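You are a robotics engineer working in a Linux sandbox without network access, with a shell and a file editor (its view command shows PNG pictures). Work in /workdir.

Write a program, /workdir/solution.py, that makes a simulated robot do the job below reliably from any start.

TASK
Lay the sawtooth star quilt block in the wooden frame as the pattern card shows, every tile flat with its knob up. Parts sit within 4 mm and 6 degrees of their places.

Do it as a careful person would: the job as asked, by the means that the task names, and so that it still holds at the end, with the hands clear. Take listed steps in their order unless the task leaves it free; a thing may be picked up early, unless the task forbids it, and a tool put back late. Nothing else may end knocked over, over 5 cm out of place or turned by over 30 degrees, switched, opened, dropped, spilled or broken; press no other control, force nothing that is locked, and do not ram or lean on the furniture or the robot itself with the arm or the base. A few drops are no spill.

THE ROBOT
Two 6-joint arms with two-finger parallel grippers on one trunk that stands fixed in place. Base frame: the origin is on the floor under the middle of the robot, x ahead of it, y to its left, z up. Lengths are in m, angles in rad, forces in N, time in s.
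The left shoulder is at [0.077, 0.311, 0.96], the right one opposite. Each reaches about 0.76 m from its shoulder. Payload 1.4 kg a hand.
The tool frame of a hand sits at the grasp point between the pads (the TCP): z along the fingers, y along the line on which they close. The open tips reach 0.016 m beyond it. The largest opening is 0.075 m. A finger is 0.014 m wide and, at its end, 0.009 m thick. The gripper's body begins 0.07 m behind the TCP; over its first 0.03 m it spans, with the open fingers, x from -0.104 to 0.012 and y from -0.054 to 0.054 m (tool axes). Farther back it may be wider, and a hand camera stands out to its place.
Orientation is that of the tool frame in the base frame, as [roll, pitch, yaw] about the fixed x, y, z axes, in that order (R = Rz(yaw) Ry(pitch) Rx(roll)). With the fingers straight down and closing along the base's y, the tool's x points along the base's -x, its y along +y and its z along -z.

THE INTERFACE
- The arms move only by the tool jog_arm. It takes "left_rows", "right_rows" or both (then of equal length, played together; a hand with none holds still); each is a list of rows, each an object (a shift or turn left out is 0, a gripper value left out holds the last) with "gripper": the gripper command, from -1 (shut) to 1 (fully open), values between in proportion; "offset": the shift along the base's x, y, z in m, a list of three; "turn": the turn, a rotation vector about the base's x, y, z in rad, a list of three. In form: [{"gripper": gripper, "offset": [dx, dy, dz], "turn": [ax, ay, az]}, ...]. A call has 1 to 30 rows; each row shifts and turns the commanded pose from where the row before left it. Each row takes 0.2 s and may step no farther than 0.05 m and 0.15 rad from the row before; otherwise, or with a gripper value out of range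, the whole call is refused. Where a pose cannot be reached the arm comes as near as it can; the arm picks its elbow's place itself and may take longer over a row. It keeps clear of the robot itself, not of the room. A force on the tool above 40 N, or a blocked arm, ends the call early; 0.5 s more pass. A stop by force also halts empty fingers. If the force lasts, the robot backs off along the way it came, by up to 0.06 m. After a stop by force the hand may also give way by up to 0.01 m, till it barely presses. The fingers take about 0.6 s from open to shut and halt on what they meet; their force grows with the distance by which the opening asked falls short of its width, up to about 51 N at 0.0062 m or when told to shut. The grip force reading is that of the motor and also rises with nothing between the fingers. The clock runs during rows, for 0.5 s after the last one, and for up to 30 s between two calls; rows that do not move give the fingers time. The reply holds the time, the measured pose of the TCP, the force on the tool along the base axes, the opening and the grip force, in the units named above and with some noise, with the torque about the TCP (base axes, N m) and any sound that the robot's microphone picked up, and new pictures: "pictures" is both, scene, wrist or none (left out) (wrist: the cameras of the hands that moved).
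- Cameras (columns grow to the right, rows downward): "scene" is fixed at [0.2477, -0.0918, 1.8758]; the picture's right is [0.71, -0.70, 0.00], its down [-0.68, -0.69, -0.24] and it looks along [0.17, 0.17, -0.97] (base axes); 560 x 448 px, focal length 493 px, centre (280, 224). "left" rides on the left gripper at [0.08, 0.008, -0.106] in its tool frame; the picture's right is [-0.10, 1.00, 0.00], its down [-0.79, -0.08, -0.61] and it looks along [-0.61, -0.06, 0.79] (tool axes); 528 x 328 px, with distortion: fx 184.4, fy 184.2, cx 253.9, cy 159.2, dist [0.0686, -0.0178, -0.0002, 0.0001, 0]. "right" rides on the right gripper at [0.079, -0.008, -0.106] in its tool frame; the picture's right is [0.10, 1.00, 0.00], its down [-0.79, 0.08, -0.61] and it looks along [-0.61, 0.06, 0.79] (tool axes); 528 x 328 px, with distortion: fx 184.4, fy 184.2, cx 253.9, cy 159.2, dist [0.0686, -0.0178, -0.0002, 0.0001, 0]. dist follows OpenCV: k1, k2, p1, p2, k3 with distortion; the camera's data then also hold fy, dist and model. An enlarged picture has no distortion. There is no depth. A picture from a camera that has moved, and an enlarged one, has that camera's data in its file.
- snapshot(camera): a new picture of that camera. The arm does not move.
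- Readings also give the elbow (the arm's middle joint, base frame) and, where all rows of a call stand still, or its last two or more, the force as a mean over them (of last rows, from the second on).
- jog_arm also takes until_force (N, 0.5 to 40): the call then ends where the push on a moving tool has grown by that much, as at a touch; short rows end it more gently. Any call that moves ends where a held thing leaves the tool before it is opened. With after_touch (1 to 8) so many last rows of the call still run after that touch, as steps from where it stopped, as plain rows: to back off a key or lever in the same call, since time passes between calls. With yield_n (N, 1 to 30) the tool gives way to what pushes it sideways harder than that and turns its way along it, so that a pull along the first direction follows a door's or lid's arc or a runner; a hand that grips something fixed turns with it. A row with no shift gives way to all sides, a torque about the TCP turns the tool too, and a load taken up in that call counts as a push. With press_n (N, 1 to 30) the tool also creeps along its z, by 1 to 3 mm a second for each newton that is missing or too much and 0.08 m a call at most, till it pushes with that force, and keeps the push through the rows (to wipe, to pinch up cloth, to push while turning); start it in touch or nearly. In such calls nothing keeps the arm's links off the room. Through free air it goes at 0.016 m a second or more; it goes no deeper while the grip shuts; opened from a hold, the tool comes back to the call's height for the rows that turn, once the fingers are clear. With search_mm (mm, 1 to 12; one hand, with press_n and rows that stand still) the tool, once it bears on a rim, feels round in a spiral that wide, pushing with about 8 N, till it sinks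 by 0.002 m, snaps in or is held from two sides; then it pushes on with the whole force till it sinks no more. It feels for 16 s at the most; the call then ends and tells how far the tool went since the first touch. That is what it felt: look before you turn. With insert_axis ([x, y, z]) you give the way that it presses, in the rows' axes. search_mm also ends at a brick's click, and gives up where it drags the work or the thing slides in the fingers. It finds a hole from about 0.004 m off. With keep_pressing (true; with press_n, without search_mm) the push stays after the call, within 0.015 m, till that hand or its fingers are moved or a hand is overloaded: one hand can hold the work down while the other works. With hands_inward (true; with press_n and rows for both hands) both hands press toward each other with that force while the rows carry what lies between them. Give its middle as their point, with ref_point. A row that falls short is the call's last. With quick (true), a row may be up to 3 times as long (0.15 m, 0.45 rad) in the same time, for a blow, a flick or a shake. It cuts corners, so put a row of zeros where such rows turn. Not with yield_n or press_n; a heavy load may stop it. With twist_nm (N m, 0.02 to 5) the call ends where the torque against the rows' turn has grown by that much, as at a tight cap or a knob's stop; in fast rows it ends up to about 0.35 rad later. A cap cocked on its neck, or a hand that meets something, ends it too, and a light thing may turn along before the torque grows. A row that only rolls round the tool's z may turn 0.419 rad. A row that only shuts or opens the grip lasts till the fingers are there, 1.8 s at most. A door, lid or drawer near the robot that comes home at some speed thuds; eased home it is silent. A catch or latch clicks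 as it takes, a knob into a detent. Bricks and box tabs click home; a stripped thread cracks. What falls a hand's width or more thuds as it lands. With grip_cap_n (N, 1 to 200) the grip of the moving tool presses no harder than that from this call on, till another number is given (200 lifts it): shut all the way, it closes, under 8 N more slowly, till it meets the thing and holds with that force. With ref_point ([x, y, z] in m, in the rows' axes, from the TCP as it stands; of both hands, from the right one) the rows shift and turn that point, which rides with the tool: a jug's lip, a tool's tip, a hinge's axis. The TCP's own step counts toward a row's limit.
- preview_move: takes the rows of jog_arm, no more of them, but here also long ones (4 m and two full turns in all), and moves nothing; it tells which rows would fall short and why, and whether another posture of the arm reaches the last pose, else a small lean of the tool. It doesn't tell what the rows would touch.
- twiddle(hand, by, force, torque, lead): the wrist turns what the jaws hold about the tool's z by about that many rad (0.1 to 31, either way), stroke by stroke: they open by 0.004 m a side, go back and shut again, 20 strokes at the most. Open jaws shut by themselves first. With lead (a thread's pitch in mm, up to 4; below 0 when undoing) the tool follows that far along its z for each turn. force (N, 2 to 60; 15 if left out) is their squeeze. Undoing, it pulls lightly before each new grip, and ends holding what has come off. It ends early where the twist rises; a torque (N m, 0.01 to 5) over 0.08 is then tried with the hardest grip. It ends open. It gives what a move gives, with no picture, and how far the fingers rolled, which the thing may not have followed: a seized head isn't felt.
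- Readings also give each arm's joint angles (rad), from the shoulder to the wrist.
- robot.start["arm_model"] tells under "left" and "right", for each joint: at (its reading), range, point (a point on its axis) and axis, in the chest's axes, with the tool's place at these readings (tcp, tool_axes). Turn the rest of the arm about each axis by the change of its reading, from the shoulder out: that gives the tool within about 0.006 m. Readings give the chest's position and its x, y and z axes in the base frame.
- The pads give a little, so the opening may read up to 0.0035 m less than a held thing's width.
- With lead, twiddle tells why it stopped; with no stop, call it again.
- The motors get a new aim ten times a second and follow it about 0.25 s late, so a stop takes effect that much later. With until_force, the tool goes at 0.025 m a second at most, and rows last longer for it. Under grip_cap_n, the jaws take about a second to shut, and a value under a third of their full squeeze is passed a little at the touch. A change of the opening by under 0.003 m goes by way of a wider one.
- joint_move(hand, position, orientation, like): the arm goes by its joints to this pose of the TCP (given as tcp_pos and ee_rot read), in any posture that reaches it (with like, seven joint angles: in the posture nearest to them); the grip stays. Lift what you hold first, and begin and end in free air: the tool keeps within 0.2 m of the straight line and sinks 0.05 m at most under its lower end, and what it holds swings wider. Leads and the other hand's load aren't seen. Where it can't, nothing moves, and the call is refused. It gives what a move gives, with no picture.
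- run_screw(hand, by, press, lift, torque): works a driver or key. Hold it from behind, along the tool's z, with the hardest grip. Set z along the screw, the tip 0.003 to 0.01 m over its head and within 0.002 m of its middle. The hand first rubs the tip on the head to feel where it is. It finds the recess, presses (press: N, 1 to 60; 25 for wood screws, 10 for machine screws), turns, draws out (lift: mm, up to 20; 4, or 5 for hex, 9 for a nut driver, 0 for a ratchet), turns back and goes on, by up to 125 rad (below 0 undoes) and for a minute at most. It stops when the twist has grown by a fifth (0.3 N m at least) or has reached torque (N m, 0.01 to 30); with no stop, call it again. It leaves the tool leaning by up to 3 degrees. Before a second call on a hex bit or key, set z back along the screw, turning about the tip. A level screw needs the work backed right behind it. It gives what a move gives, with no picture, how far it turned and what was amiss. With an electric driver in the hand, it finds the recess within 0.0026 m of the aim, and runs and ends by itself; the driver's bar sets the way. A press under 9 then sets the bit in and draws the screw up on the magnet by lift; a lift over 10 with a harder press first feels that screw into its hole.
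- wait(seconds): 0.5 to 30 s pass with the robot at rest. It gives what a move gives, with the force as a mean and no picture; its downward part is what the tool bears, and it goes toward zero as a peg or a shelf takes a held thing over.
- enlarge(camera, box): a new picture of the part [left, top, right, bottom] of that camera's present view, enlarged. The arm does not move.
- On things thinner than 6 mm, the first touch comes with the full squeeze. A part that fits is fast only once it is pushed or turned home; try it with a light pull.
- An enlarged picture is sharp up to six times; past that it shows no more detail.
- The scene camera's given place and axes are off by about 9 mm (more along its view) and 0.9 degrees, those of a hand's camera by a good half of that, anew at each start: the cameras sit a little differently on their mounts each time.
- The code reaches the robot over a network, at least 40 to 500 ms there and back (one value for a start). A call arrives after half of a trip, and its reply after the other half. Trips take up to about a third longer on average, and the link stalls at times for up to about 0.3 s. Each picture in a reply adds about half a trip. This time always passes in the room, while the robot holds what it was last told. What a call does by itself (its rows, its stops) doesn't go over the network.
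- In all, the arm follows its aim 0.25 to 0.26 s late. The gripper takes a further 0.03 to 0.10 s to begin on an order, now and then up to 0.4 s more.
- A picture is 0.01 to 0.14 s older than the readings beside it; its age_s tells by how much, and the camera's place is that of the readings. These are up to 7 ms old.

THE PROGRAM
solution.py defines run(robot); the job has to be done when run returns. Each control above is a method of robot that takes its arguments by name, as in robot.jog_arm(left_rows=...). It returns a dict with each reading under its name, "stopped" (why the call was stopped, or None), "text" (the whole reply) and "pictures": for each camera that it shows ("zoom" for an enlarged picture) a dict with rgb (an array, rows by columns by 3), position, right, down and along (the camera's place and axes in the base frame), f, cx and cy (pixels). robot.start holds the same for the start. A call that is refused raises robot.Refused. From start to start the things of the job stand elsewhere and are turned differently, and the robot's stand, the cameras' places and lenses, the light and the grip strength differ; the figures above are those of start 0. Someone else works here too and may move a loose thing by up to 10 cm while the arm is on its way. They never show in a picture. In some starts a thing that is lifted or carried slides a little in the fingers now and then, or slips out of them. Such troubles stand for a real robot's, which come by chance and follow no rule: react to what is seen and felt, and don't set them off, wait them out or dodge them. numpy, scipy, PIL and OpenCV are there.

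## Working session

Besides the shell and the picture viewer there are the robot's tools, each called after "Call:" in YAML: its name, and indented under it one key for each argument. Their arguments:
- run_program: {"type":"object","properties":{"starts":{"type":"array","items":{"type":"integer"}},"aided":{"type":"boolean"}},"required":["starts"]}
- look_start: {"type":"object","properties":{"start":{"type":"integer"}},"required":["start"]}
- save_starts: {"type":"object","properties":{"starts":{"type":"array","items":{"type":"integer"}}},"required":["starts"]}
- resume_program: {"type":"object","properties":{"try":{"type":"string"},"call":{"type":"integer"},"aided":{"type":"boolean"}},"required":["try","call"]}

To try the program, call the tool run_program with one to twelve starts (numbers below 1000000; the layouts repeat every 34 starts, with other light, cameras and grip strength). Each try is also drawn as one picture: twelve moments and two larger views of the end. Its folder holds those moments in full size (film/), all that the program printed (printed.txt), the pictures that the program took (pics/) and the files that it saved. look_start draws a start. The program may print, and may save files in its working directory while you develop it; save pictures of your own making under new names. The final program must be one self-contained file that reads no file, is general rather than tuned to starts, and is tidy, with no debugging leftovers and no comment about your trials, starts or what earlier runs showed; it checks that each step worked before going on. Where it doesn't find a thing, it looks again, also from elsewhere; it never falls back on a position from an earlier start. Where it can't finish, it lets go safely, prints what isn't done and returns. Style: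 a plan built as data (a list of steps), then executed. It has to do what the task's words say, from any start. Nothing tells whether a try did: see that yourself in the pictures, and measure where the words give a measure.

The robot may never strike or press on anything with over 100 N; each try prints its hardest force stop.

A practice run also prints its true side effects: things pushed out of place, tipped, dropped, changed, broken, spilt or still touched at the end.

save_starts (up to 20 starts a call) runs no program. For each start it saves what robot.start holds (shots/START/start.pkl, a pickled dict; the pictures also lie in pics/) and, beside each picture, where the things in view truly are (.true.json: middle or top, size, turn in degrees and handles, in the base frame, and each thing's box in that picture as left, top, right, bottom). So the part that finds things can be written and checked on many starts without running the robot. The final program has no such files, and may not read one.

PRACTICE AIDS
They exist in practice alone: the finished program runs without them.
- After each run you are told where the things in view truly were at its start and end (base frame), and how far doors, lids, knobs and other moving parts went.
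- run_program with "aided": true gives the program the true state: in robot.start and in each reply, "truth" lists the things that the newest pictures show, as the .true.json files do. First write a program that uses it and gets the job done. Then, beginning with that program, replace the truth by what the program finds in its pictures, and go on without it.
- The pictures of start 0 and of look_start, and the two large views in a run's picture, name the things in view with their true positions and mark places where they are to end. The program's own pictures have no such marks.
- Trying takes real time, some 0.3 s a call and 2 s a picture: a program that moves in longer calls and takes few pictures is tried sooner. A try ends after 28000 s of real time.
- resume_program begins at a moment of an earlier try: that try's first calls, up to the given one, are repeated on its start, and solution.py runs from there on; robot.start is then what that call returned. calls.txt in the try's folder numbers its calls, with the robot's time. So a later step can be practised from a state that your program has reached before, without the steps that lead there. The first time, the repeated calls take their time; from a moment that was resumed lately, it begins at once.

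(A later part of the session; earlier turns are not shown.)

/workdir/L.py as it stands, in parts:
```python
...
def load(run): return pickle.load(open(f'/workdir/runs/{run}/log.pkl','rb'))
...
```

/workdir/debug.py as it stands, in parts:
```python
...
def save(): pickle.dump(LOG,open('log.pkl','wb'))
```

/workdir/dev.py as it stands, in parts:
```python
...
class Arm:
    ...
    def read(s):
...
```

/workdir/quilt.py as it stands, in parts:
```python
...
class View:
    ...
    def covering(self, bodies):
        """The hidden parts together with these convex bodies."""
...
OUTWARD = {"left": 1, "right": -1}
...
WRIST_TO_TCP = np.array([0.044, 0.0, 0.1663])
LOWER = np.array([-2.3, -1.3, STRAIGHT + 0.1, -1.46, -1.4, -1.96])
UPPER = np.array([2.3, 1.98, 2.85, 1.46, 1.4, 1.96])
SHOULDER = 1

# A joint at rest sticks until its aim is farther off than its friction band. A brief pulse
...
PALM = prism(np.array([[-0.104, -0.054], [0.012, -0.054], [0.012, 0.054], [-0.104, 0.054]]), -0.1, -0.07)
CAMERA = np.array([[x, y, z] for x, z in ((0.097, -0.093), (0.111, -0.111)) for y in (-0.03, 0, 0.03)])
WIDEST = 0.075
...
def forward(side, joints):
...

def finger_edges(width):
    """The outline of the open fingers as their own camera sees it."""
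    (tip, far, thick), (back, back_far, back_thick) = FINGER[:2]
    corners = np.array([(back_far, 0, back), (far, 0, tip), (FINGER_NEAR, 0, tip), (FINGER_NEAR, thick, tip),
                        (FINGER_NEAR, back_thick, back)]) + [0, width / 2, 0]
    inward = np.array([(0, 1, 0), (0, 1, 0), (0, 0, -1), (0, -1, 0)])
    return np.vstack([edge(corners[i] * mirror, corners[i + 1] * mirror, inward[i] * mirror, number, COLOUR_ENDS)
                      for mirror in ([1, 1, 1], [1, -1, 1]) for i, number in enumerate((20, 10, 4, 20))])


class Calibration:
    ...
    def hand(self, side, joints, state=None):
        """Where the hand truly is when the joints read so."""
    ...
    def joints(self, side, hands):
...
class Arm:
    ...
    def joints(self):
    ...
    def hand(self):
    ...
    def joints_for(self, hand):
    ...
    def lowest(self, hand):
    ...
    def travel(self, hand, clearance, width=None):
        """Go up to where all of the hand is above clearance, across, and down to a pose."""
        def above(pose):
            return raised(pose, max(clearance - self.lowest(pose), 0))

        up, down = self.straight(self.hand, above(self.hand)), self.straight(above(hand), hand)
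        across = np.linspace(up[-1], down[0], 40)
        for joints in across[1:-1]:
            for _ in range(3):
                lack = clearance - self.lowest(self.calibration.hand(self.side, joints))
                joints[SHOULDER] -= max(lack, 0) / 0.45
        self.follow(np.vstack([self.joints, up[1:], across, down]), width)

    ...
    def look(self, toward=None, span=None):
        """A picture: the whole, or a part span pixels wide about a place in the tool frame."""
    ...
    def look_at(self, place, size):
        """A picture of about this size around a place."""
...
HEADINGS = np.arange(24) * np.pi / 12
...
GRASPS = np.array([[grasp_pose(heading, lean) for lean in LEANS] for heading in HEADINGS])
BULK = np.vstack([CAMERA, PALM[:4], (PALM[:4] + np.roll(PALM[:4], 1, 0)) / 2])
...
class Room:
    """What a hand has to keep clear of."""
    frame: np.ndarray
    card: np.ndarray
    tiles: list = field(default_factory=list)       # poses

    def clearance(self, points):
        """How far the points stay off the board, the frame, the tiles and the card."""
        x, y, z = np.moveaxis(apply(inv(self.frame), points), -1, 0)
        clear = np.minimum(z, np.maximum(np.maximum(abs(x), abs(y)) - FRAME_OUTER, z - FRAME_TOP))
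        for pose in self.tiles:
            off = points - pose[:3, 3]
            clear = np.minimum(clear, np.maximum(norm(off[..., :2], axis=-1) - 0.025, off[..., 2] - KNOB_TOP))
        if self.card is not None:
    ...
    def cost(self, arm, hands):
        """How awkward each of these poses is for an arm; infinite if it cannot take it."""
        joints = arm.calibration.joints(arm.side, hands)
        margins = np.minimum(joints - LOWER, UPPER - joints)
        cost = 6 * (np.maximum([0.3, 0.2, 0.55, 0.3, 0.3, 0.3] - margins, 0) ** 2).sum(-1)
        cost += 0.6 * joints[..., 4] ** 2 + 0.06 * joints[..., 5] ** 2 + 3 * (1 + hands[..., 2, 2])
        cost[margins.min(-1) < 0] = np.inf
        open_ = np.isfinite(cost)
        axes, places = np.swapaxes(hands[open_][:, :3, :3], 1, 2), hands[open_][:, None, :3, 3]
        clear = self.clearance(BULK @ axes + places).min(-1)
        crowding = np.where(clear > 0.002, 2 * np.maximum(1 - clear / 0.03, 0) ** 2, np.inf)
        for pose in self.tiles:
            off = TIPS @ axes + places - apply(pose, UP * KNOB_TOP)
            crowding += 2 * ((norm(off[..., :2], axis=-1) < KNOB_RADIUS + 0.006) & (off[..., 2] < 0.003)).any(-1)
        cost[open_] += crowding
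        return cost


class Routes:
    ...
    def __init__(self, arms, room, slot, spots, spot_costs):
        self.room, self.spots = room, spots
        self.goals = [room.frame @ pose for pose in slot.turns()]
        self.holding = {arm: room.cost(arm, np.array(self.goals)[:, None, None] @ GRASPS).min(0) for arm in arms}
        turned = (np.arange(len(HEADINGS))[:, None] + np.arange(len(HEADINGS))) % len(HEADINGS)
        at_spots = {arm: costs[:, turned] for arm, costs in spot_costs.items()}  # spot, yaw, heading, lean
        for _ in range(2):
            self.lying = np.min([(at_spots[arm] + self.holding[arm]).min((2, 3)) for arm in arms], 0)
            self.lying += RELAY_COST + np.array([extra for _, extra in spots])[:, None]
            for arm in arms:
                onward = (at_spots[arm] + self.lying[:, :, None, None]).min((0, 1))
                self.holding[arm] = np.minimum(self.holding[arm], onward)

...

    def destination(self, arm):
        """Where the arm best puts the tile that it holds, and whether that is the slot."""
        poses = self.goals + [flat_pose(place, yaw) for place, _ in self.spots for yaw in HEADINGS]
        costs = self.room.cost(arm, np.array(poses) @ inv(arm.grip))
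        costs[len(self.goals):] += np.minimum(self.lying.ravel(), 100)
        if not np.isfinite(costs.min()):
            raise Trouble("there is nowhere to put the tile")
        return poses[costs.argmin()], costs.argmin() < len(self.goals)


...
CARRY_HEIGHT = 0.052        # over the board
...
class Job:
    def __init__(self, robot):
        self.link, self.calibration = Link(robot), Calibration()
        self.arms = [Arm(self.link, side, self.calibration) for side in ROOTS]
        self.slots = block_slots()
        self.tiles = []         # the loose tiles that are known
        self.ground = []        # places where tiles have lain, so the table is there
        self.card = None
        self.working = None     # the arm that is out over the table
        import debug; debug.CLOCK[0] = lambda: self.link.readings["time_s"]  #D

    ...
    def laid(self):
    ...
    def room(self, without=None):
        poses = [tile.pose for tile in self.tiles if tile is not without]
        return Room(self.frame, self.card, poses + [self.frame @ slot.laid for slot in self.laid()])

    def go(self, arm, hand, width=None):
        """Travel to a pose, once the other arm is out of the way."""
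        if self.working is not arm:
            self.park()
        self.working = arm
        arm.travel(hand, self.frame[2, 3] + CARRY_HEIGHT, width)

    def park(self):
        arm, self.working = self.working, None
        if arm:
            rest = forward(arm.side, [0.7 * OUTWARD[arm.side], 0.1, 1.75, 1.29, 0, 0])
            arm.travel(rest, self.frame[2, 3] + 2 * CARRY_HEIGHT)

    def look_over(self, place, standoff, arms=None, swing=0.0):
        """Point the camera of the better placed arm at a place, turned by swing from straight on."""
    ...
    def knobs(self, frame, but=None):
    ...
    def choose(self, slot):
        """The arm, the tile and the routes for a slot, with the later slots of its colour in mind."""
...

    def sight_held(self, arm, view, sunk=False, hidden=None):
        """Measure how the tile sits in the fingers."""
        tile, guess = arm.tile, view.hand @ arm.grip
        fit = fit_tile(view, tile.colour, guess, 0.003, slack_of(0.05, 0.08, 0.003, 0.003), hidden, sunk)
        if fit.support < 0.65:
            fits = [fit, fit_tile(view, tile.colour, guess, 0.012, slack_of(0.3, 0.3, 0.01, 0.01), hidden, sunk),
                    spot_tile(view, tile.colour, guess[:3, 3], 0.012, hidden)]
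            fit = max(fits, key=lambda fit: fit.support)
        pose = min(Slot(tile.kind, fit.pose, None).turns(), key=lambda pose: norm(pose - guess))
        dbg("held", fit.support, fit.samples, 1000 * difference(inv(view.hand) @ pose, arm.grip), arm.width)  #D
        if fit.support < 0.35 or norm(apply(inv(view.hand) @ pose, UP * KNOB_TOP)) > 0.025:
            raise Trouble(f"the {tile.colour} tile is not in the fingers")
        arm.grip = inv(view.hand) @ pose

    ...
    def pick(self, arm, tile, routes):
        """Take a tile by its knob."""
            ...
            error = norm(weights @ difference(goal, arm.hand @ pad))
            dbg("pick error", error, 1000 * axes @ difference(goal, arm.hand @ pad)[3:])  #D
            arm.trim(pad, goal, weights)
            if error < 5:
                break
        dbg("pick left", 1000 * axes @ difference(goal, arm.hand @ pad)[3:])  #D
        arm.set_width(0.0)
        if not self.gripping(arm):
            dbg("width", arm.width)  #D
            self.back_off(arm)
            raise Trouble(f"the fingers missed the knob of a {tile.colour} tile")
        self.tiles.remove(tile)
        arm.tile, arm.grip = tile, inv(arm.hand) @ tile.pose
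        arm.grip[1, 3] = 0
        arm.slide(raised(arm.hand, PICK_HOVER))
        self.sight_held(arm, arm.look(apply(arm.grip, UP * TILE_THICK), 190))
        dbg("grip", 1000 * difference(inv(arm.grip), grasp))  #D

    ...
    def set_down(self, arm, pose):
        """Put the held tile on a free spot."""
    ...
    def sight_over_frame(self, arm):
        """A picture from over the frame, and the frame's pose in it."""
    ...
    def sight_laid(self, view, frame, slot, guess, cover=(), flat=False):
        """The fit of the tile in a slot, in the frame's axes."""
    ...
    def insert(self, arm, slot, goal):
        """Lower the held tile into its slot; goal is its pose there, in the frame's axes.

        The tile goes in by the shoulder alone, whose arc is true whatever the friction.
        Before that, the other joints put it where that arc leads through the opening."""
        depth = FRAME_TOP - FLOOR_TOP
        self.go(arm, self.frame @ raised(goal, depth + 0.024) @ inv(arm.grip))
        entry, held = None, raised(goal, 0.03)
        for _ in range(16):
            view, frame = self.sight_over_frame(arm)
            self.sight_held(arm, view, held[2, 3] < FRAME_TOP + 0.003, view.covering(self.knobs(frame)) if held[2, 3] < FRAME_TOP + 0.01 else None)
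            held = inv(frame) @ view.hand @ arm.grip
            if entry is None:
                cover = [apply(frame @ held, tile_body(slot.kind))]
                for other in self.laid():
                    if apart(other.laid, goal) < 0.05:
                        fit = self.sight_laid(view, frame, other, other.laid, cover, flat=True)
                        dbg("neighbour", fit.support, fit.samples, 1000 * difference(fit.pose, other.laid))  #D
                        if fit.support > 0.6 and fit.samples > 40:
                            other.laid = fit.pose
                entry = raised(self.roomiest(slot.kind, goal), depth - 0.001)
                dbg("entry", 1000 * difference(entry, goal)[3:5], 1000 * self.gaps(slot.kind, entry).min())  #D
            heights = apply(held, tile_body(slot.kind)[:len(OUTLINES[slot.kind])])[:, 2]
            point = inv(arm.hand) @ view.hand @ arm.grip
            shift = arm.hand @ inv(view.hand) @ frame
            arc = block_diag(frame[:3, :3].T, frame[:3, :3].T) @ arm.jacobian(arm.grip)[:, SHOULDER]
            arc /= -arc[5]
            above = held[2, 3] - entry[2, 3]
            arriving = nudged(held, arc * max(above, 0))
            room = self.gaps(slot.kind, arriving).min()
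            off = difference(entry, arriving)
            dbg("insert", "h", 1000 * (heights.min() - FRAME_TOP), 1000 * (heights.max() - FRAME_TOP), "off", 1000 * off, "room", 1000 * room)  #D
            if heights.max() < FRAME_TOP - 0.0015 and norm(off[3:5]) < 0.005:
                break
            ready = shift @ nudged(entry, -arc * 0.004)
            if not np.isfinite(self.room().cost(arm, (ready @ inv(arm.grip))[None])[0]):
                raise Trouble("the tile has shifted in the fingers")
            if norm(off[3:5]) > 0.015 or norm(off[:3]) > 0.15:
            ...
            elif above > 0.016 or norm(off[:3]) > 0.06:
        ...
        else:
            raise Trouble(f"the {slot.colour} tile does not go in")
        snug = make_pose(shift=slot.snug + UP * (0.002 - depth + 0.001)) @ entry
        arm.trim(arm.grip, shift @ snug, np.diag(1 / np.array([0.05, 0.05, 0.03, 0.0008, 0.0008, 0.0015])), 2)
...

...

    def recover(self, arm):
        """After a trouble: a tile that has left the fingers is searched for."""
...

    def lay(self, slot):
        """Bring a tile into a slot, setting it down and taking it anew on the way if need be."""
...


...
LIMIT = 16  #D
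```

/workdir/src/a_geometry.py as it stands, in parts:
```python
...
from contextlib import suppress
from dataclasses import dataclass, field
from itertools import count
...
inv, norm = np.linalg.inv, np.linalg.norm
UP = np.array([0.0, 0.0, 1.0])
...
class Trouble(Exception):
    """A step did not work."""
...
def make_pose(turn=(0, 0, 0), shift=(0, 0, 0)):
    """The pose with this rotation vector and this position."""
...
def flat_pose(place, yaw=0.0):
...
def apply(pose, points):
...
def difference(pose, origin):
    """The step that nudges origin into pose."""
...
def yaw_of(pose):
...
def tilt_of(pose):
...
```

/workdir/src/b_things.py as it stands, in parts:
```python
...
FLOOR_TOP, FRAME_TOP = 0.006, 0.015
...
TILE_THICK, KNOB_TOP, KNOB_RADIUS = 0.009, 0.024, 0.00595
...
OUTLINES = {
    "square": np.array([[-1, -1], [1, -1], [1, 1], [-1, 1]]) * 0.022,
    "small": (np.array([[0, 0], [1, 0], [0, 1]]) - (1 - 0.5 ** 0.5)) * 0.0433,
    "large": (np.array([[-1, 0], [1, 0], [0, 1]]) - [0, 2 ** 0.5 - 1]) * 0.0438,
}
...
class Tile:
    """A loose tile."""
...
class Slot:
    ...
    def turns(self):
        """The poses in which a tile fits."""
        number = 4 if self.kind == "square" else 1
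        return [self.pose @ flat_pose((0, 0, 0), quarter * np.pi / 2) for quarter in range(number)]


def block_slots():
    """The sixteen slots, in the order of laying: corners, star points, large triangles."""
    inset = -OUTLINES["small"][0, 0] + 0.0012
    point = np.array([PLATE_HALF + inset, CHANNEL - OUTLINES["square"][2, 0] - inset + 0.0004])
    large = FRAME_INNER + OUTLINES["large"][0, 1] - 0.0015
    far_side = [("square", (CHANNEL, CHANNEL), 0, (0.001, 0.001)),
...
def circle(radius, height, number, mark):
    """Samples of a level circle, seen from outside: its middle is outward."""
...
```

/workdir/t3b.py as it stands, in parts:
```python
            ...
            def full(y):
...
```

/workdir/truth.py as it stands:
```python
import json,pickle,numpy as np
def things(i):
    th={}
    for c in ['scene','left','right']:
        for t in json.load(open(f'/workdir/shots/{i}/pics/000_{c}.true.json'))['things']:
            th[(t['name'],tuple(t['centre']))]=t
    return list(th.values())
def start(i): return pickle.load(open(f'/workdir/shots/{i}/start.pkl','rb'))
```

```bash
cd /workdir && cat > t32.py <<'E'
from L import *
d=np.load('bodymap.npz'); X,Y=d['X'],d['Y']
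H=np.array([forward('right',q) for q in X])
pts={'cam':CAMERA,'palm':PALM,'tcp':np.zeros((1,3)),'wrist':-WRIST_TO_TCP[None],'link':np.array([[-0.044,0,-0.12]])}
P={k:np.einsum('nij,pj->npi',H[:,:3,:3],v)+H[:,None,:3,3] for k,v in pts.items()}
def margin(p,hy=0.2): return np.hypot(np.maximum(p[...,0]-0.0,0),np.maximum(abs(p[...,1])-hy,0)).min(-1)
for k,p in P.items():
    m=margin(p); print(k,'hit pct',np.percentile(m[Y],[0,5,50,95,100]).round(3),'free pct',np.percentile(m[~Y],[0,1,5,50]).round(3))
import matplotlib; matplotlib.use('agg')
E
python3 t32.py 2>&1 | tail -8; cat >> t32.py <<'E'
E
sed -i '$d' t32.py; cat >> t32.py <<'E'
im=np.full((700,1500,3),255,np.uint8)
for j,k in enumerate(['cam','palm','tcp','wrist']):
    p=P[k]; near=p[np.arange(len(p)),p[...,0].argmin(1)]
    for hit in(False,True):
        for a in near[Y==hit]: cv2.circle(im,(int(j*370+a[0]*1000),int(250-a[1]*1000)),2 if hit else 1,(0,0,255) if hit else (0,160,0),-1)
    for x in(0,0.1,0.2): cv2.line(im,(int(j*370+x*1000),0),(int(j*370+x*1000),700),(0,0,0))
    cv2.putText(im,k,(j*370+220,20),0,0.7,(0,0,0))
for y in np.arange(-0.4,0.3,0.1): cv2.line(im,(0,int(250-y*1000)),(1500,int(250-y*1000)),(200,200,200))
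cv2.imwrite('v/a.png',im)
E
python3 t32.py >/dev/null
```

```text
tcp hit pct [0.16 0.18 0.23 0.3  0.32] free pct [0.17 0.21 0.23 0.31]
wrist hit pct [0.13 0.18 0.23 0.27 0.3 ] free pct [0.16 0.22 0.25 0.33]
link hit pct [0.15 0.18 0.23 0.27 0.3 ] free pct [0.18 0.23 0.25 0.33]
Traceback (most recent call last):
  File "/workdir/t32.py", line 9, in <module>
    import matplotlib; matplotlib.use('agg')
    ^^^^^^^^^^^^^^^^^
ModuleNotFoundError: No module named 'matplotlib'
```

View /workdir/v/a.png

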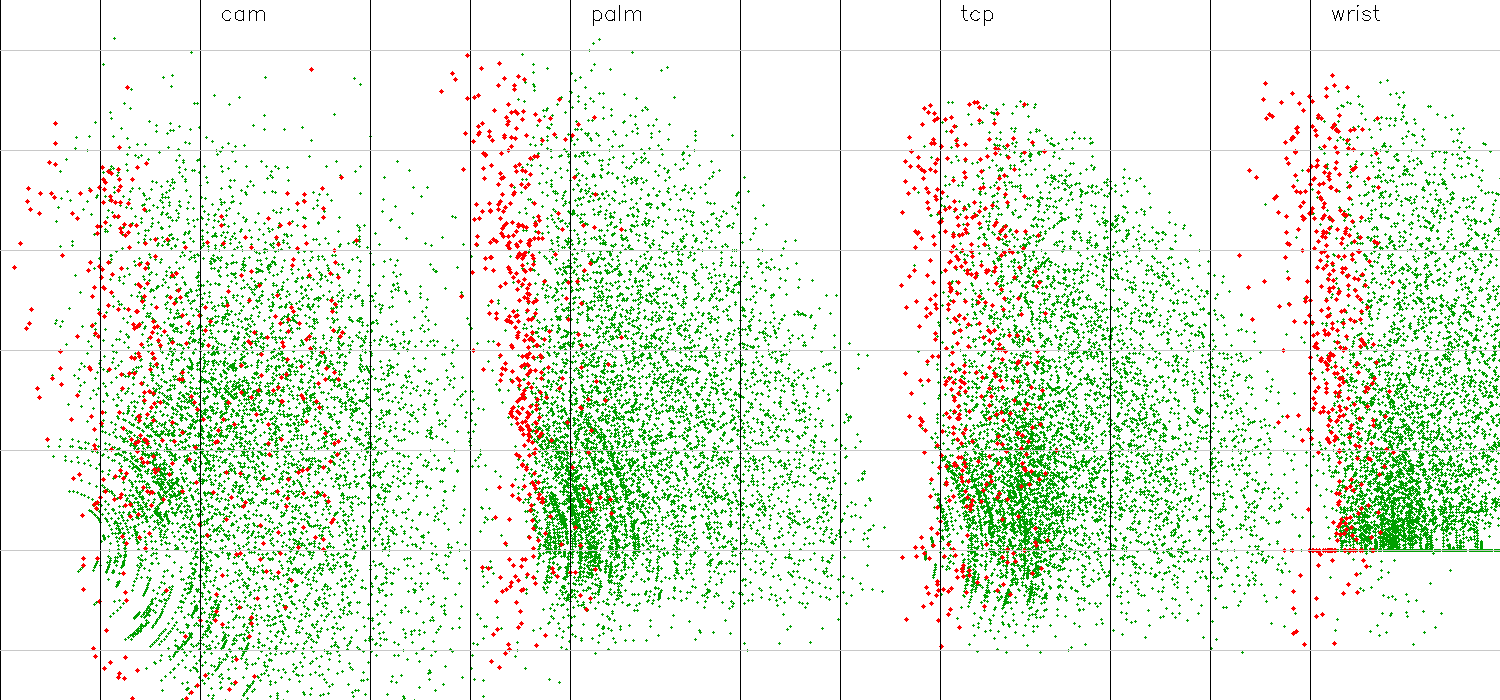

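```bash
cd /workdir && cat > t33.py <<'E'
from L import *
from truth import things
d=np.load('bodymap.npz'); X,Y=d['X'],d['Y']
H=np.array([forward('right',q) for q in X])
def P(v): return np.einsum('nij,pj->npi',H[:,:3,:3],np.atleast_2d(v))+H[:,None,:3,3]
cam=P(CAMERA)[...,0].min(1); palm=P(PALM)[...,0].min(1)
rest=Y&(cam>0.15)&(palm>0.17)
print(rest.sum(),Y.sum())
o=np.argsort(-palm*rest)[:25]
for i in o: print(X[i].round(2),H[i,:3,3].round(3),H[i,:3,2].round(2),cam[i].round(3),palm[i].round(3))
near=[]
for s in range(34):
    for t in things(s):
        if 'tile' in t['name'] and t['centre'][0]<0.25: near.append((s,t['name'][:5],*t['centre'][:2]))
print(sorted(near,key=lambda n:n[2]))
E
python3 t33.py
```

```text
15 420
[ 0.88  0.49  2.07  0.34 -0.27  0.81] [ 0.3  -0.03  0.78] [ 0.35  0.01 -0.94] 0.156 0.252
[ 0.63  0.28  2.45  0.09 -0.22  0.56] [ 0.3  -0.14  0.77] [ 0.38  0.01 -0.92] 0.156 0.251
[ 0.37  0.15  2.62 -0.   -0.24  0.55] [ 0.3  -0.22  0.78] [ 0.42 -0.09 -0.9 ] 0.154 0.241
[ 0.51  0.16  2.77 -0.38 -0.35  0.47] [ 0.32 -0.2   0.78] [ 0.63 -0.05 -0.78] 0.158 0.24
[ 0.9   0.33  2.29  0.15 -0.46  0.85] [ 0.3  -0.06  0.79] [ 0.55 -0.02 -0.84] 0.151 0.238
[ 0.08  0.1   2.7  -0.03 -0.22  0.51] [ 0.3  -0.3   0.77] [ 0.37 -0.19 -0.91] 0.152 0.225
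[ 0.68  0.24  2.47  0.19 -0.47  1.07] [ 0.3  -0.16  0.78] [ 0.45 -0.22 -0.87] 0.15 0.222
[ 0.5   0.09  2.67  0.05 -0.53  0.98] [ 0.3  -0.23  0.79] [ 0.49 -0.31 -0.82] 0.153 0.214
[ 0.21  0.02  2.77 -0.05 -0.43  0.77] [ 0.29 -0.29  0.79] [ 0.44 -0.34 -0.83] 0.155 0.211
[ 0.34 -0.09  2.75  0.07 -0.55  0.88] [ 0.3  -0.28  0.81] [ 0.49 -0.38 -0.78] 0.154 0.206
[ 0.59  0.21  2.64  0.09 -0.63  1.23] [ 0.29 -0.22  0.77] [ 0.47 -0.4  -0.79] 0.153 0.202
[ 0.   -0.12  2.83  0.03 -0.45  0.8 ] [ 0.27 -0.34  0.79] [ 0.35 -0.44 -0.83] 0.15 0.187
[ 0.06 -0.17  2.68  0.64 -0.23  1.61] [ 0.23 -0.29  0.81] [ 0.   -0.23 -0.97] 0.195 0.173
[ 0.95  0.56  2.02  0.86 -0.11 -0.35] [ 0.22 -0.13  0.79] [-0.08 -0.3  -0.95] 0.175 0.172
[0.33 0.21 2.64 0.32 0.25 1.5 ] [ 0.22 -0.16  0.78] [-0.1   0.23 -0.97] 0.16 0.171
[ 0.37  0.17  2.45 -0.15  0.04 -0.06] [ 0.39 -0.17  0.82] [ 0.57  0.27 -0.78] 0.236 0.302
[ 0.49  0.17  2.45 -0.15  0.04 -0.06] [ 0.37 -0.13  0.82] [ 0.53  0.33 -0.78] 0.224 0.282
[ 0.61  0.17  2.45 -0.15  0.04 -0.06] [ 0.35 -0.09  0.82] [ 0.49  0.4  -0.78] 0.209 0.259
[ 0.73  0.17  2.45 -0.15  0.04 -0.06] [ 0.32 -0.06  0.82] [ 0.44  0.45 -0.78] 0.191 0.232
[ 0.85  0.17  2.45 -0.15  0.04 -0.06] [ 0.29 -0.03  0.82] [ 0.38  0.5  -0.78] 0.172 0.204
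[ 0.97  0.17  2.45 -0.15  0.04 -0.06] [ 0.26 -0.    0.82] [ 0.32  0.55 -0.78] 0.151 0.173
[0.   0.78 1.4  0.96 0.01 1.11] [ 0.48 -0.26  0.82] [-0.    0.01 -1.  ] 0.405 0.427
[0.13 0.78 1.4  0.96 0.01 1.11] [ 0.47 -0.2   0.82] [-0.    0.01 -1.  ] 0.385 0.42
[ 0.55  0.6   1.92  0.6  -0.13 -1.74] [ 0.41 -0.16  0.78] [ 0.08 -0.1  -0.99] 0.444 0.294
[ 0.69  0.6   1.92  0.6  -0.13 -1.74] [ 0.39 -0.11  0.78] [ 0.1  -0.08 -0.99] 0.432 0.265
[(16, 'small', 0.196, 0.001), (32, 'small', 0.214, -0.155), (2, 'small', 0.234, 0.262), (2, 'large', 0.239, -0.348), (16, 'large', 0.239, -0.342), (27, 'small', 0.242, -0.212), (15, 'small', 0.248, -0.098), (27, 'small', 0.248, 0.154), (5, 'squar', 0.249, -0.38)]
```

```bash
cd /workdir && cat > t34.py <<'E'
from L import *
d=np.load('bodymap.npz'); X,Y=d['X'],d['Y']
H=np.array([forward('right',q) for q in X])
def P(v): return np.einsum('nij,pj->npi',H[:,:3,:3],np.atleast_2d(v))+H[:,None,:3,3]
cam=P(CAMERA); palm=P(PALM[4:])
im=np.full((640,1500,3),255,np.uint8)
c=cam[np.arange(len(X)),cam[...,0].argmin(1)]; p=palm[np.arange(len(X)),palm[...,0].argmin(1)]
for j,(a,other) in enumerate(((c,p[:,0]>0.175),(p,c[:,0]>0.165))):
    for hit in(False,True):
        for b in a[(Y==hit)&(other|~Y)]: cv2.circle(im,(int(j*750+b[0]*2500),int(620-(b[2]-0.74)*2500)),3 if hit else 1,(0,0,255) if hit else (0,160,0),-1) if b[0]<0.29 else 0
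    for x in(0.1,0.15,0.2): cv2.line(im,(int(j*750+x*2500),0),(int(j*750+x*2500),700),(0,0,0))
for z in(0.8,0.85,0.9,0.95): cv2.line(im,(0,int(620-(z-0.74)*2500)),(1500,int(620-(z-0.74)*2500)),(150,150,150))
cv2.imwrite('v/a.png',im)
E
python3 t34.py
```

```text
(no output)
```

View /workdir/v/a.png

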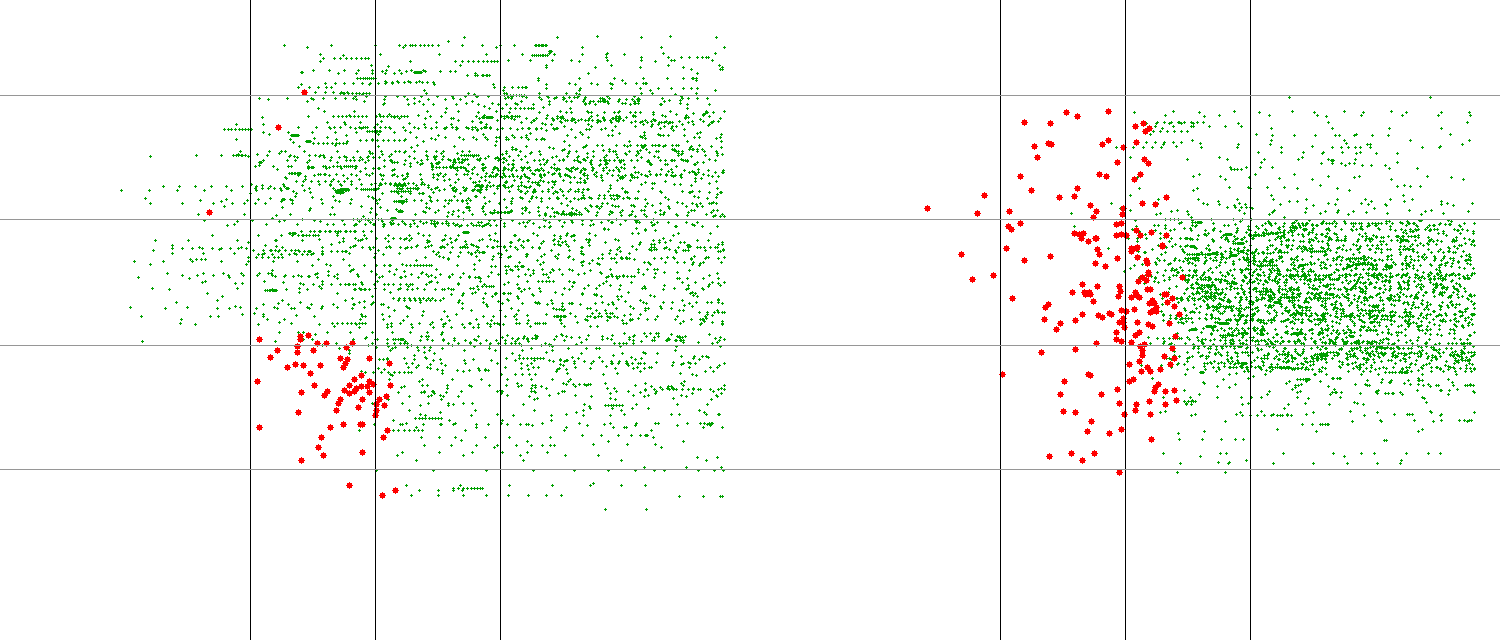

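```bash
cd /workdir && cp -r src src_ctx4 && python3 - <<'E'
import re
def sub(path,old,new,n=1):
    s=open(path).read(); assert s.count(old)>=1,(path,old); open(path,'w').write(s.replace(old,new) if n==0 else s.replace(old,new,n))
B='src/b_things.py'; D='src/d_arm.py'; R='src/e_routes.py'; J='src/f_job.py'
sub(B,'* 0.022,','* 0.02213,'); sub(B,'* 0.0433,','* 0.0435,'); sub(B,'* 0.0438,','* 0.0441,')
sub(B,'inset = -OUTLINES["small"][0, 0] + 0.0012','inset = -OUTLINES["small"][0, 0] + 0.0011')
sub(B,'OUTLINES["large"][0, 1] - 0.0015','OUTLINES["large"][0, 1] - 0.0013')
sub(D,'SHOULDER = 1\n','SHOULDER, ELBOW, PITCH = 1, 2, 3\n')
sub(D,'((0.097, -0.093), (0.111, -0.111))','((0.095, -0.094), (0.108, -0.111))')
sub(D,'''def finger_edges(width):''','''def off_stand(hands):
    """How far hands stay out of the space that the robot's own stand takes."""
    axes, places = np.swapaxes(hands[..., :3, :3], -1, -2), hands[..., None, :3, 3]
    camera, palm = CAMERA @ axes + places, PALM @ axes + places
    return np.minimum(np.maximum(camera[..., 0] - 0.162, camera[..., 2] - 0.862).min(-1),
                      palm[..., 0].min(-1) - 0.175)


def finger_edges(width):''')
sub(D,'''                lack = clearance - self.lowest(self.calibration.hand(self.side, joints))
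                joints[SHOULDER] -= max(lack, 0) / 0.45
''','''                passing = self.calibration.hand(self.side, joints)
                joints[SHOULDER] -= max(clearance - self.lowest(passing), 0) / 0.45
                joints[[ELBOW, PITCH]] += np.array([-1, 1]) * max(0.008 - off_stand(passing), 0) / 0.2
''')
sub(R,'''    tiles: list = field(default_factory=list)       # poses
''','''    tiles: list         # their poses
    spoiled: list       # the arms and poses with which something has failed
''')
sub(R,'''        margins = np.minimum(joints - LOWER, UPPER - joints)
        cost = 6 * (np.maximum([0.3, 0.2, 0.55, 0.3, 0.3, 0.3] - margins, 0) ** 2).sum(-1)
''','''        cost = 6 * ((joints - np.clip(joints, LOWER + [0.3, 0.2, 0.75, 0.3, 0.3, 0.3], UPPER - 0.3)) ** 2).sum(-1)
''')
sub(R,'''        cost[margins.min(-1) < 0] = np.inf
        open_ = np.isfinite(cost)
        axes, places = np.swapaxes(hands[open_][:, :3, :3], 1, 2), hands[open_][:, None, :3, 3]
        clear = self.clearance(BULK @ axes + places).min(-1)
''','''        cost[((joints < LOWER) | (joints > UPPER)).any(-1)] = np.inf
        open_ = np.isfinite(cost)
        hands = hands[open_]
        axes, places = np.swapaxes(hands[:, :3, :3], 1, 2), hands[:, None, :3, 3]
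        clear = np.minimum(self.clearance(BULK @ axes + places).min(-1), off_stand(hands))
''')
sub(R,'''        cost[open_] += crowding
        return cost
''','''        for other, pose in self.spoiled:
            if other is arm:
                crowding += 1.5 * np.exp(-norm((hands - pose) * [2, 2, 2, 25], axis=(1, 2)) ** 2)
        cost[open_] += crowding
        return cost

    def slot_cost(self, arm, hands):
        """The same at a slot, where a hand that leans far has a poor view of the frame."""
        return self.cost(arm, hands) + 14 * np.maximum(hands[..., 2, 2] + np.cos(0.61), 0) / np.sin(0.61)
''')
sub(R,'{arm: room.cost(arm, np.array(self.goals)','{arm: room.slot_cost(arm, np.array(self.goals)')
sub(R,'''        poses = self.goals + [flat_pose(place, yaw) for place, _ in self.spots for yaw in HEADINGS]
        costs = self.room.cost(arm, np.array(poses) @ inv(arm.grip))
        costs[len(self.goals):] += np.minimum(self.lying.ravel(), 100)
''','''        relays = [flat_pose(place, yaw) for place, _ in self.spots for yaw in HEADINGS]
        poses = self.goals + relays
        costs = np.r_[self.room.slot_cost(arm, self.goals @ inv(arm.grip)),
                      self.room.cost(arm, relays @ inv(arm.grip)) + np.minimum(self.lying.ravel(), 100)]
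''')
sub('src/a_geometry.py','import dataclass, field','import dataclass')
sub(J,'''        self.working = None     # the arm that is out over the table
''','''        self.spoiled = []       # the arms and poses with which something has failed
        self.working = None     # the arm that is out over the table
''')
sub(J,'''poses + [self.frame @ slot.laid for slot in self.laid()])''','''poses + [self.frame @ slot.laid for slot in self.laid()], self.spoiled)''')
sub(J,'''        if self.working is not arm:
            self.park()
''','''        if self.working not in (arm, None):
            self.park(self.working)
''')
sub(J,'''    def park(self):
        arm, self.working = self.working, None
        if arm:
            rest = forward(arm.side, [0.7 * OUTWARD[arm.side], 0.1, 1.75, 1.29, 0, 0])
            arm.travel(rest, self.frame[2, 3] + 2 * CARRY_HEIGHT)
''','''    def park(self, arm):
        rest = forward(arm.side, [0.7 * OUTWARD[arm.side], 0.1, 1.75, 1.29, 0, 0])
        arm.travel(rest, self.frame[2, 3] + 2 * CARRY_HEIGHT)
        self.working = None if self.working is arm else self.working
''')
sub(J,'''    def sight_held(self, arm, view, sunk=False, hidden=None):
        """Measure how the tile sits in the fingers."""
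        tile, guess = arm.tile, view.hand @ arm.grip
''','''    def sight_held(self, arm, sunk=False, bodies=()):
        """Measure how the tile sits in the fingers; the bodies may hide parts of it."""
        view = arm.look(apply(arm.grip, UP * TILE_THICK), 230 if arm.tile.kind == "large" else 170)
        tile, guess, hidden = arm.tile, view.hand @ arm.grip, view.covering(bodies)
''')
sub(J,'self.sight_held(arm, arm.look(apply(arm.grip, UP * TILE_THICK), 190))','self.sight_held(arm)',0)
sub(J,'''            self.sight_held(arm, view, held[2, 3] < FRAME_TOP + 0.003, view.covering(self.knobs(frame)) if held[2, 3] < FRAME_TOP + 0.01 else None)
''','''            self.sight_held(arm, held[2, 3] < FRAME_TOP, self.knobs(frame) if held[2, 3] < FRAME_TOP + 0.01 else ())
''')
sub(J,'''            point = inv(arm.hand) @ view.hand @ arm.grip
''','')
sub(J,'''            if not np.isfinite(self.room().cost(arm, (ready @ inv(arm.grip))[None])[0]):''','''            if not np.isfinite(self.room().cost(arm, [ready] @ inv(arm.grip))[0]):''')
sub(J,'''        view, frame = self.sight_over_frame(arm)
        self.judge(view, frame, slot, make_pose(shift=slot.snug / 2) @ goal)

    def judge(self, view, frame, slot, guess):
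        """Check that a slot's tile lies flat in its place; if not, it counts as loose again."""
        fit = self.sight_laid(view, frame, slot, guess)
        off = min((difference(fit.pose, pose) for pose in slot.turns()), key=norm)
        dbg("judge", slot.colour, fit.support, fit.samples, 1000 * off)  #D
        if fit.support > 0.45 and norm(off[:2]) < 0.08 and abs(off[2]) < 0.08 and norm(off[3:5]) < 0.0035 and off[5] < 0.0025:
            slot.laid = self.sight_laid(view, frame, slot, flat_pose((*fit.pose[:2, 3], FLOOR_TOP), yaw_of(fit.pose)), flat=True).pose
            dbg("laid", 1000 * min((difference(slot.laid, pose) for pose in slot.turns()), key=norm)[2:5])  #D
            return
        slot.laid = None
        self.tiles.append(Tile(slot.colour, frame @ (fit.pose if fit.support > 0.45 else guess)))
        raise Trouble(f"the {slot.colour} tile does not lie right")
''','''        slot.laid = make_pose(shift=slot.snug / 2) @ goal
        self.judge(arm, slot, self.sight_over_frame(arm)[1])

    def lies_right(self, arm, slot, frame):
        """Whether a close picture shows a slot's tile flat in its place; if so, its pose is noted."""
        view = arm.look_at(apply(frame @ slot.laid, UP * TILE_THICK), 0.17)
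        fit = self.sight_laid(view, frame, slot, slot.laid)
        dbg("judge", slot.colour, fit.support, fit.samples, 1000 * slot.error(fit.pose))  #D
        if fit.support < 0.45 or fit.samples < 30 or tilt_of(fit.pose) > 0.08 or fit.pose[2, 3] > FLOOR_TOP + 0.004:
            return False
        flat = flat_pose((*fit.pose[:2, 3], FLOOR_TOP), yaw_of(fit.pose))
        fit = self.sight_laid(view, frame, slot, flat, flat=True)
        error = slot.error(fit.pose)
        dbg("laid", fit.support, 1000 * error[2:5])  #D
        if fit.support < 0.4 or abs(error[2]) > 0.08 or norm(error[3:5]) > 0.0033:
            return False
        slot.laid = fit.pose
        return True

    def judge(self, arm, slot, frame):
        """Check a slot's tile, if need be from elsewhere too; one that lies wrong counts as loose again."""
        if self.lies_right(arm, slot, frame):
            return
        place = apply(self.frame, slot.pose[:3, 3])
        arm = self.look_over(place, 0.075, [arm], 0.6 if arm.joints[5] < 0 else -0.6) or arm
        frame = self.sight_over_frame(arm)[1]
        if not self.lies_right(arm, slot, frame):
            self.tiles.append(Tile(slot.colour, self.frame @ slot.laid))
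            slot.laid = None
            raise Trouble(f"the {slot.colour} tile does not lie right")

    def inspect(self):
        """Look over the laid tiles once more."""
        for slot in self.laid():
            with suppress(Trouble):
                if not (self.working and self.working.joints[5] ** 2 < 0.1 and self.lies_right(self.working, slot, frame)):
                    pass
''')
s=open(J).read(); i=s.index('    def inspect(self):'); j=s.index('    def recover(self')
s=s[:i]+'''    def inspect(self):
        """Look over the laid tiles once more."""
        frame = None
        for slot in self.laid():
            if frame is None or not self.lies_right(self.working, slot, frame):
                with suppress(Trouble):
                    frame = None
                    arm = self.look_over(self.frame[:3, 3], 0.1)
                    self.judge(arm, slot, self.sight_over_frame(arm)[1])
                    frame = self.sight_over_frame(arm)[1]

'''+s[j:]
i=s.index('    def lay(self, slot)')
s=s[:i]+'''    def let_go(self, arm):
        """Put a tile that is still held down on a free spot."""
        if arm.tile:
            slot = next(slot for slot in self.slots if slot.kind == arm.tile.kind)
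            self.set_down(arm, self.routes([slot])[0].destination(arm, direct=False)[0])

    def advance(self, slot):
        """Bring a tile into a slot, or to a spot from where it is better taken anew."""
        arm = self.working
        if arm and arm.tile and arm.tile.colour == slot.colour:
            routes = self.routes([slot])[0]
        else:
            if arm:
                self.let_go(arm)
            arm, tile, routes = self.choose(slot)
            self.pick(arm, tile, routes)
        pose, direct = routes.destination(arm)
        dbg("destination", direct, pose[:3, 3] * 1000, arm.joints_for(pose @ inv(arm.grip)))  #D
        if direct:
            self.insert(arm, slot, inv(routes.room.frame) @ pose)
        else:
            self.set_down(arm, pose)

    def lay(self, slot):
        """Fill a slot, if it is empty, starting afresh after each trouble."""
        for _ in range(8):
            if slot.laid is not None:
                return
            try:
                self.advance(slot)
            except Trouble as trouble:
                print(f"Trying again: {trouble}.")
                dbg("TROUBLE", trouble)  #D
                if self.working:
                    with suppress(Trouble):
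                        self.recover(self.working)

    def withdraw(self, arm):
        with suppress(Trouble):
            self.let_go(arm)
        self.park(arm)


def run(robot):
    job = Job(robot)
    laying = [*((job.lay, slot) for slot in job.slots[:LIMIT]), (job.inspect,)]
    plan = [*((job.park, arm) for arm in job.arms),
            *((job.calibrate, arm) for arm in job.arms),
            (job.read_card,),
            (job.survey,),
            *laying,
            *laying[:-1]]
    try:
        for step, *arguments in plan:
            step(*arguments)
            save()  #D
    except Trouble as trouble:
        print(f"Gave up: {trouble}.")
    finally:  #D
        save()  #D
    for arm in job.arms:
        with suppress(Trouble):
            job.withdraw(arm)
    empty = [f"{slot.colour or ''} {slot.kind}".strip() for slot in job.slots if slot.laid is None]
    print(f"Not laid: {', '.join(empty)}." if empty else "The block is laid.")
'''
open(J,'w').write(s)
sub(J,'''            dbg("width", arm.width)  #D
''','''            dbg("width", arm.width)  #D
            self.spoiled.append((arm, arm.hand))
''')
sub(J,'''        else:
            raise Trouble(f"the {slot.colour} tile does not go in")''','''        else:
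            self.spoiled.append((arm, arm.hand))
            raise Trouble(f"the {slot.colour} tile does not go in")''')
sub(R,'''    def destination(self, arm):''','''    def destination(self, arm, direct=True):''')
sub(R,'''self.goals @ inv(arm.grip)),
''','''self.goals @ inv(arm.grip)) + (0 if direct else np.inf),
''')
sub(B,'''for quarter in range(number)]
''','''for quarter in range(number)]

    def error(self, pose):
        return min((difference(pose, right) for right in self.turns()), key=norm)
''')
E
python3 build.py && cp quilt.py solution.py && python3 -c "import quilt" && cat > chk.py <<'E'
# offline planning check on the true layouts
from quilt import *
from truth import things,start
import sys
class Rb:
    def __init__(s,i): s.start=start(i)
for i in map(int,sys.argv[1:]):
    job=Job(Rb(i)); T=things(i); F=[t for t in T if 'frame' in t['name']][0]
    job.calibration.state[48:51]=(*F['centre'][:2],0.748)
    for t in T:
        if 'tile' in t['name']:
            job.tiles.append(Tile({'sq':'green','sm':'red','la':'blue'}[t['name'][:2]],flat_pose((*t['centre'][:2],t['centre'][2]-0.012),np.radians(t['yaw'])))); job.ground.append(t['centre'][:2])
    out=[]
    for t in job.tiles:
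        c=min(job.room(t).cost(a,t.pose@GRASPS).min() for a in job.arms)
        if c>1.8: out.append((t.kind,t.pose[:3,3].round(3).tolist(),round(float(c),1)))
    sl=[min(job.room().slot_cost(a,(job.frame@s.pose)@GRASPS).min() for a in job.arms) for s in job.slots]
    print(i,F['centre'][:2],'slot max %.2f'%max(sl),out)
E
OMP_NUM_THREADS=1 python3 chk.py $(seq 0 33); rm -f dbg.txt
```

```text
0 [0.42, 0.06] slot max 0.15 [('square', [0.678, -0.104, 0.74], 2.2), ('small', [0.643, -0.014, 0.74], 2.5)]
1 [0.47, -0.14] slot max 0.19 [('large', [0.683, -0.039, 0.743], 4.8)]
2 [0.37, -0.09] slot max 0.02 []
3 [0.42, 0.01] slot max 0.15 []
4 [0.42, -0.04] slot max 0.15 [('small', [0.669, -0.02, 0.74], 3.7)]
5 [0.37, -0.09] slot max 0.02 []
6 [0.42, -0.19] slot max 0.02 []
7 [0.42, -0.04] slot max 0.15 []
8 [0.42, -0.09] slot max 0.15 []
9 [0.47, 0.01] slot max 0.39 [('large', [0.73, 0.374, 0.74], 3.2)]
10 [0.409, -0.044] slot max 0.08 [('small', [0.659, -0.024, 0.74], 2.5)]
11 [0.47, -0.19] slot max 0.15 []
12 [0.41, -0.091] slot max 0.09 [('square', [0.655, -0.035, 0.74], 2.4)]
13 [0.52, -0.09] slot max 0.56 [('large', [0.72, -0.014, 0.744], inf), ('large', [0.766, -0.283, 0.74], inf), ('small', [0.742, 0.141, 0.74], inf)]
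14 [0.418, -0.091] slot max 0.15 [('small', [0.657, -0.004, 0.743], 2.0)]
15 [0.42, 0.01] slot max 0.15 []
16 [0.37, -0.04] slot max 0.02 []
17 [0.368, -0.043] slot max 0.02 []
18 [0.47, -0.04] slot max 0.27 [('large', [0.693, -0.015, 0.74], inf), ('small', [0.74, 0.31, 0.74], 3.1), ('small', [0.701, -0.257, 0.74], 2.2)]
19 [0.47, -0.09] slot max 0.27 []
20 [0.47, -0.19] slot max 0.15 [('large', [0.675, 0.072, 0.74], 2.5)]
21 [0.47, -0.04] slot max 0.27 [('large', [0.678, 0.023, 0.742], 3.5), ('small', [0.714, -0.295, 0.74], 2.0)]
22 [0.47, -0.09] slot max 0.27 [('square', [0.698, -0.373, 0.74], 1.8), ('small', [0.699, -0.301, 0.74], 1.9)]
23 [0.52, -0.09] slot max 0.56 [('square', [0.695, -0.101, 0.748], 2.5), ('small', [0.747, -0.211, 0.74], inf), ('small', [0.754, 0.162, 0.74], inf)]
24 [0.47, -0.14] slot max 0.19 [('small', [0.711, 0.077, 0.74], inf)]
25 [0.47, -0.04] slot max 0.27 [('square', [0.659, 0.036, 0.746], 2.0), ('large', [0.729, 0.218, 0.74], 2.6), ('small', [0.689, -0.227, 0.74], 2.1)]
26 [0.52, -0.09] slot max 0.56 [('square', [0.774, -0.264, 0.74], inf), ('large', [0.735, 0.051, 0.74], inf), ('small', [0.751, -0.12, 0.74], inf), ('small', [0.739, -0.425, 0.74], inf)]
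27 [0.366, -0.04] slot max 0.02 []
28 [0.42, -0.14] slot max 0.07 [('large', [0.683, -0.449, 0.74], 2.4)]
29 [0.47, -0.04] slot max 0.27 [('large', [0.771, 0.239, 0.74], inf), ('small', [0.67, -0.038, 0.746], 2.5)]
30 [0.47, -0.09] slot max 0.27 [('small', [0.688, 0.088, 0.74], 1.9)]
31 [0.52, -0.19] slot max 0.31 [('square', [0.757, -0.333, 0.74], inf), ('small', [0.75, -0.421, 0.74], inf), ('small', [0.754, -0.186, 0.74], inf)]
32 [0.37, 0.01] slot max 0.07 []
33 [0.42, -0.04] slot max 0.15 []
```

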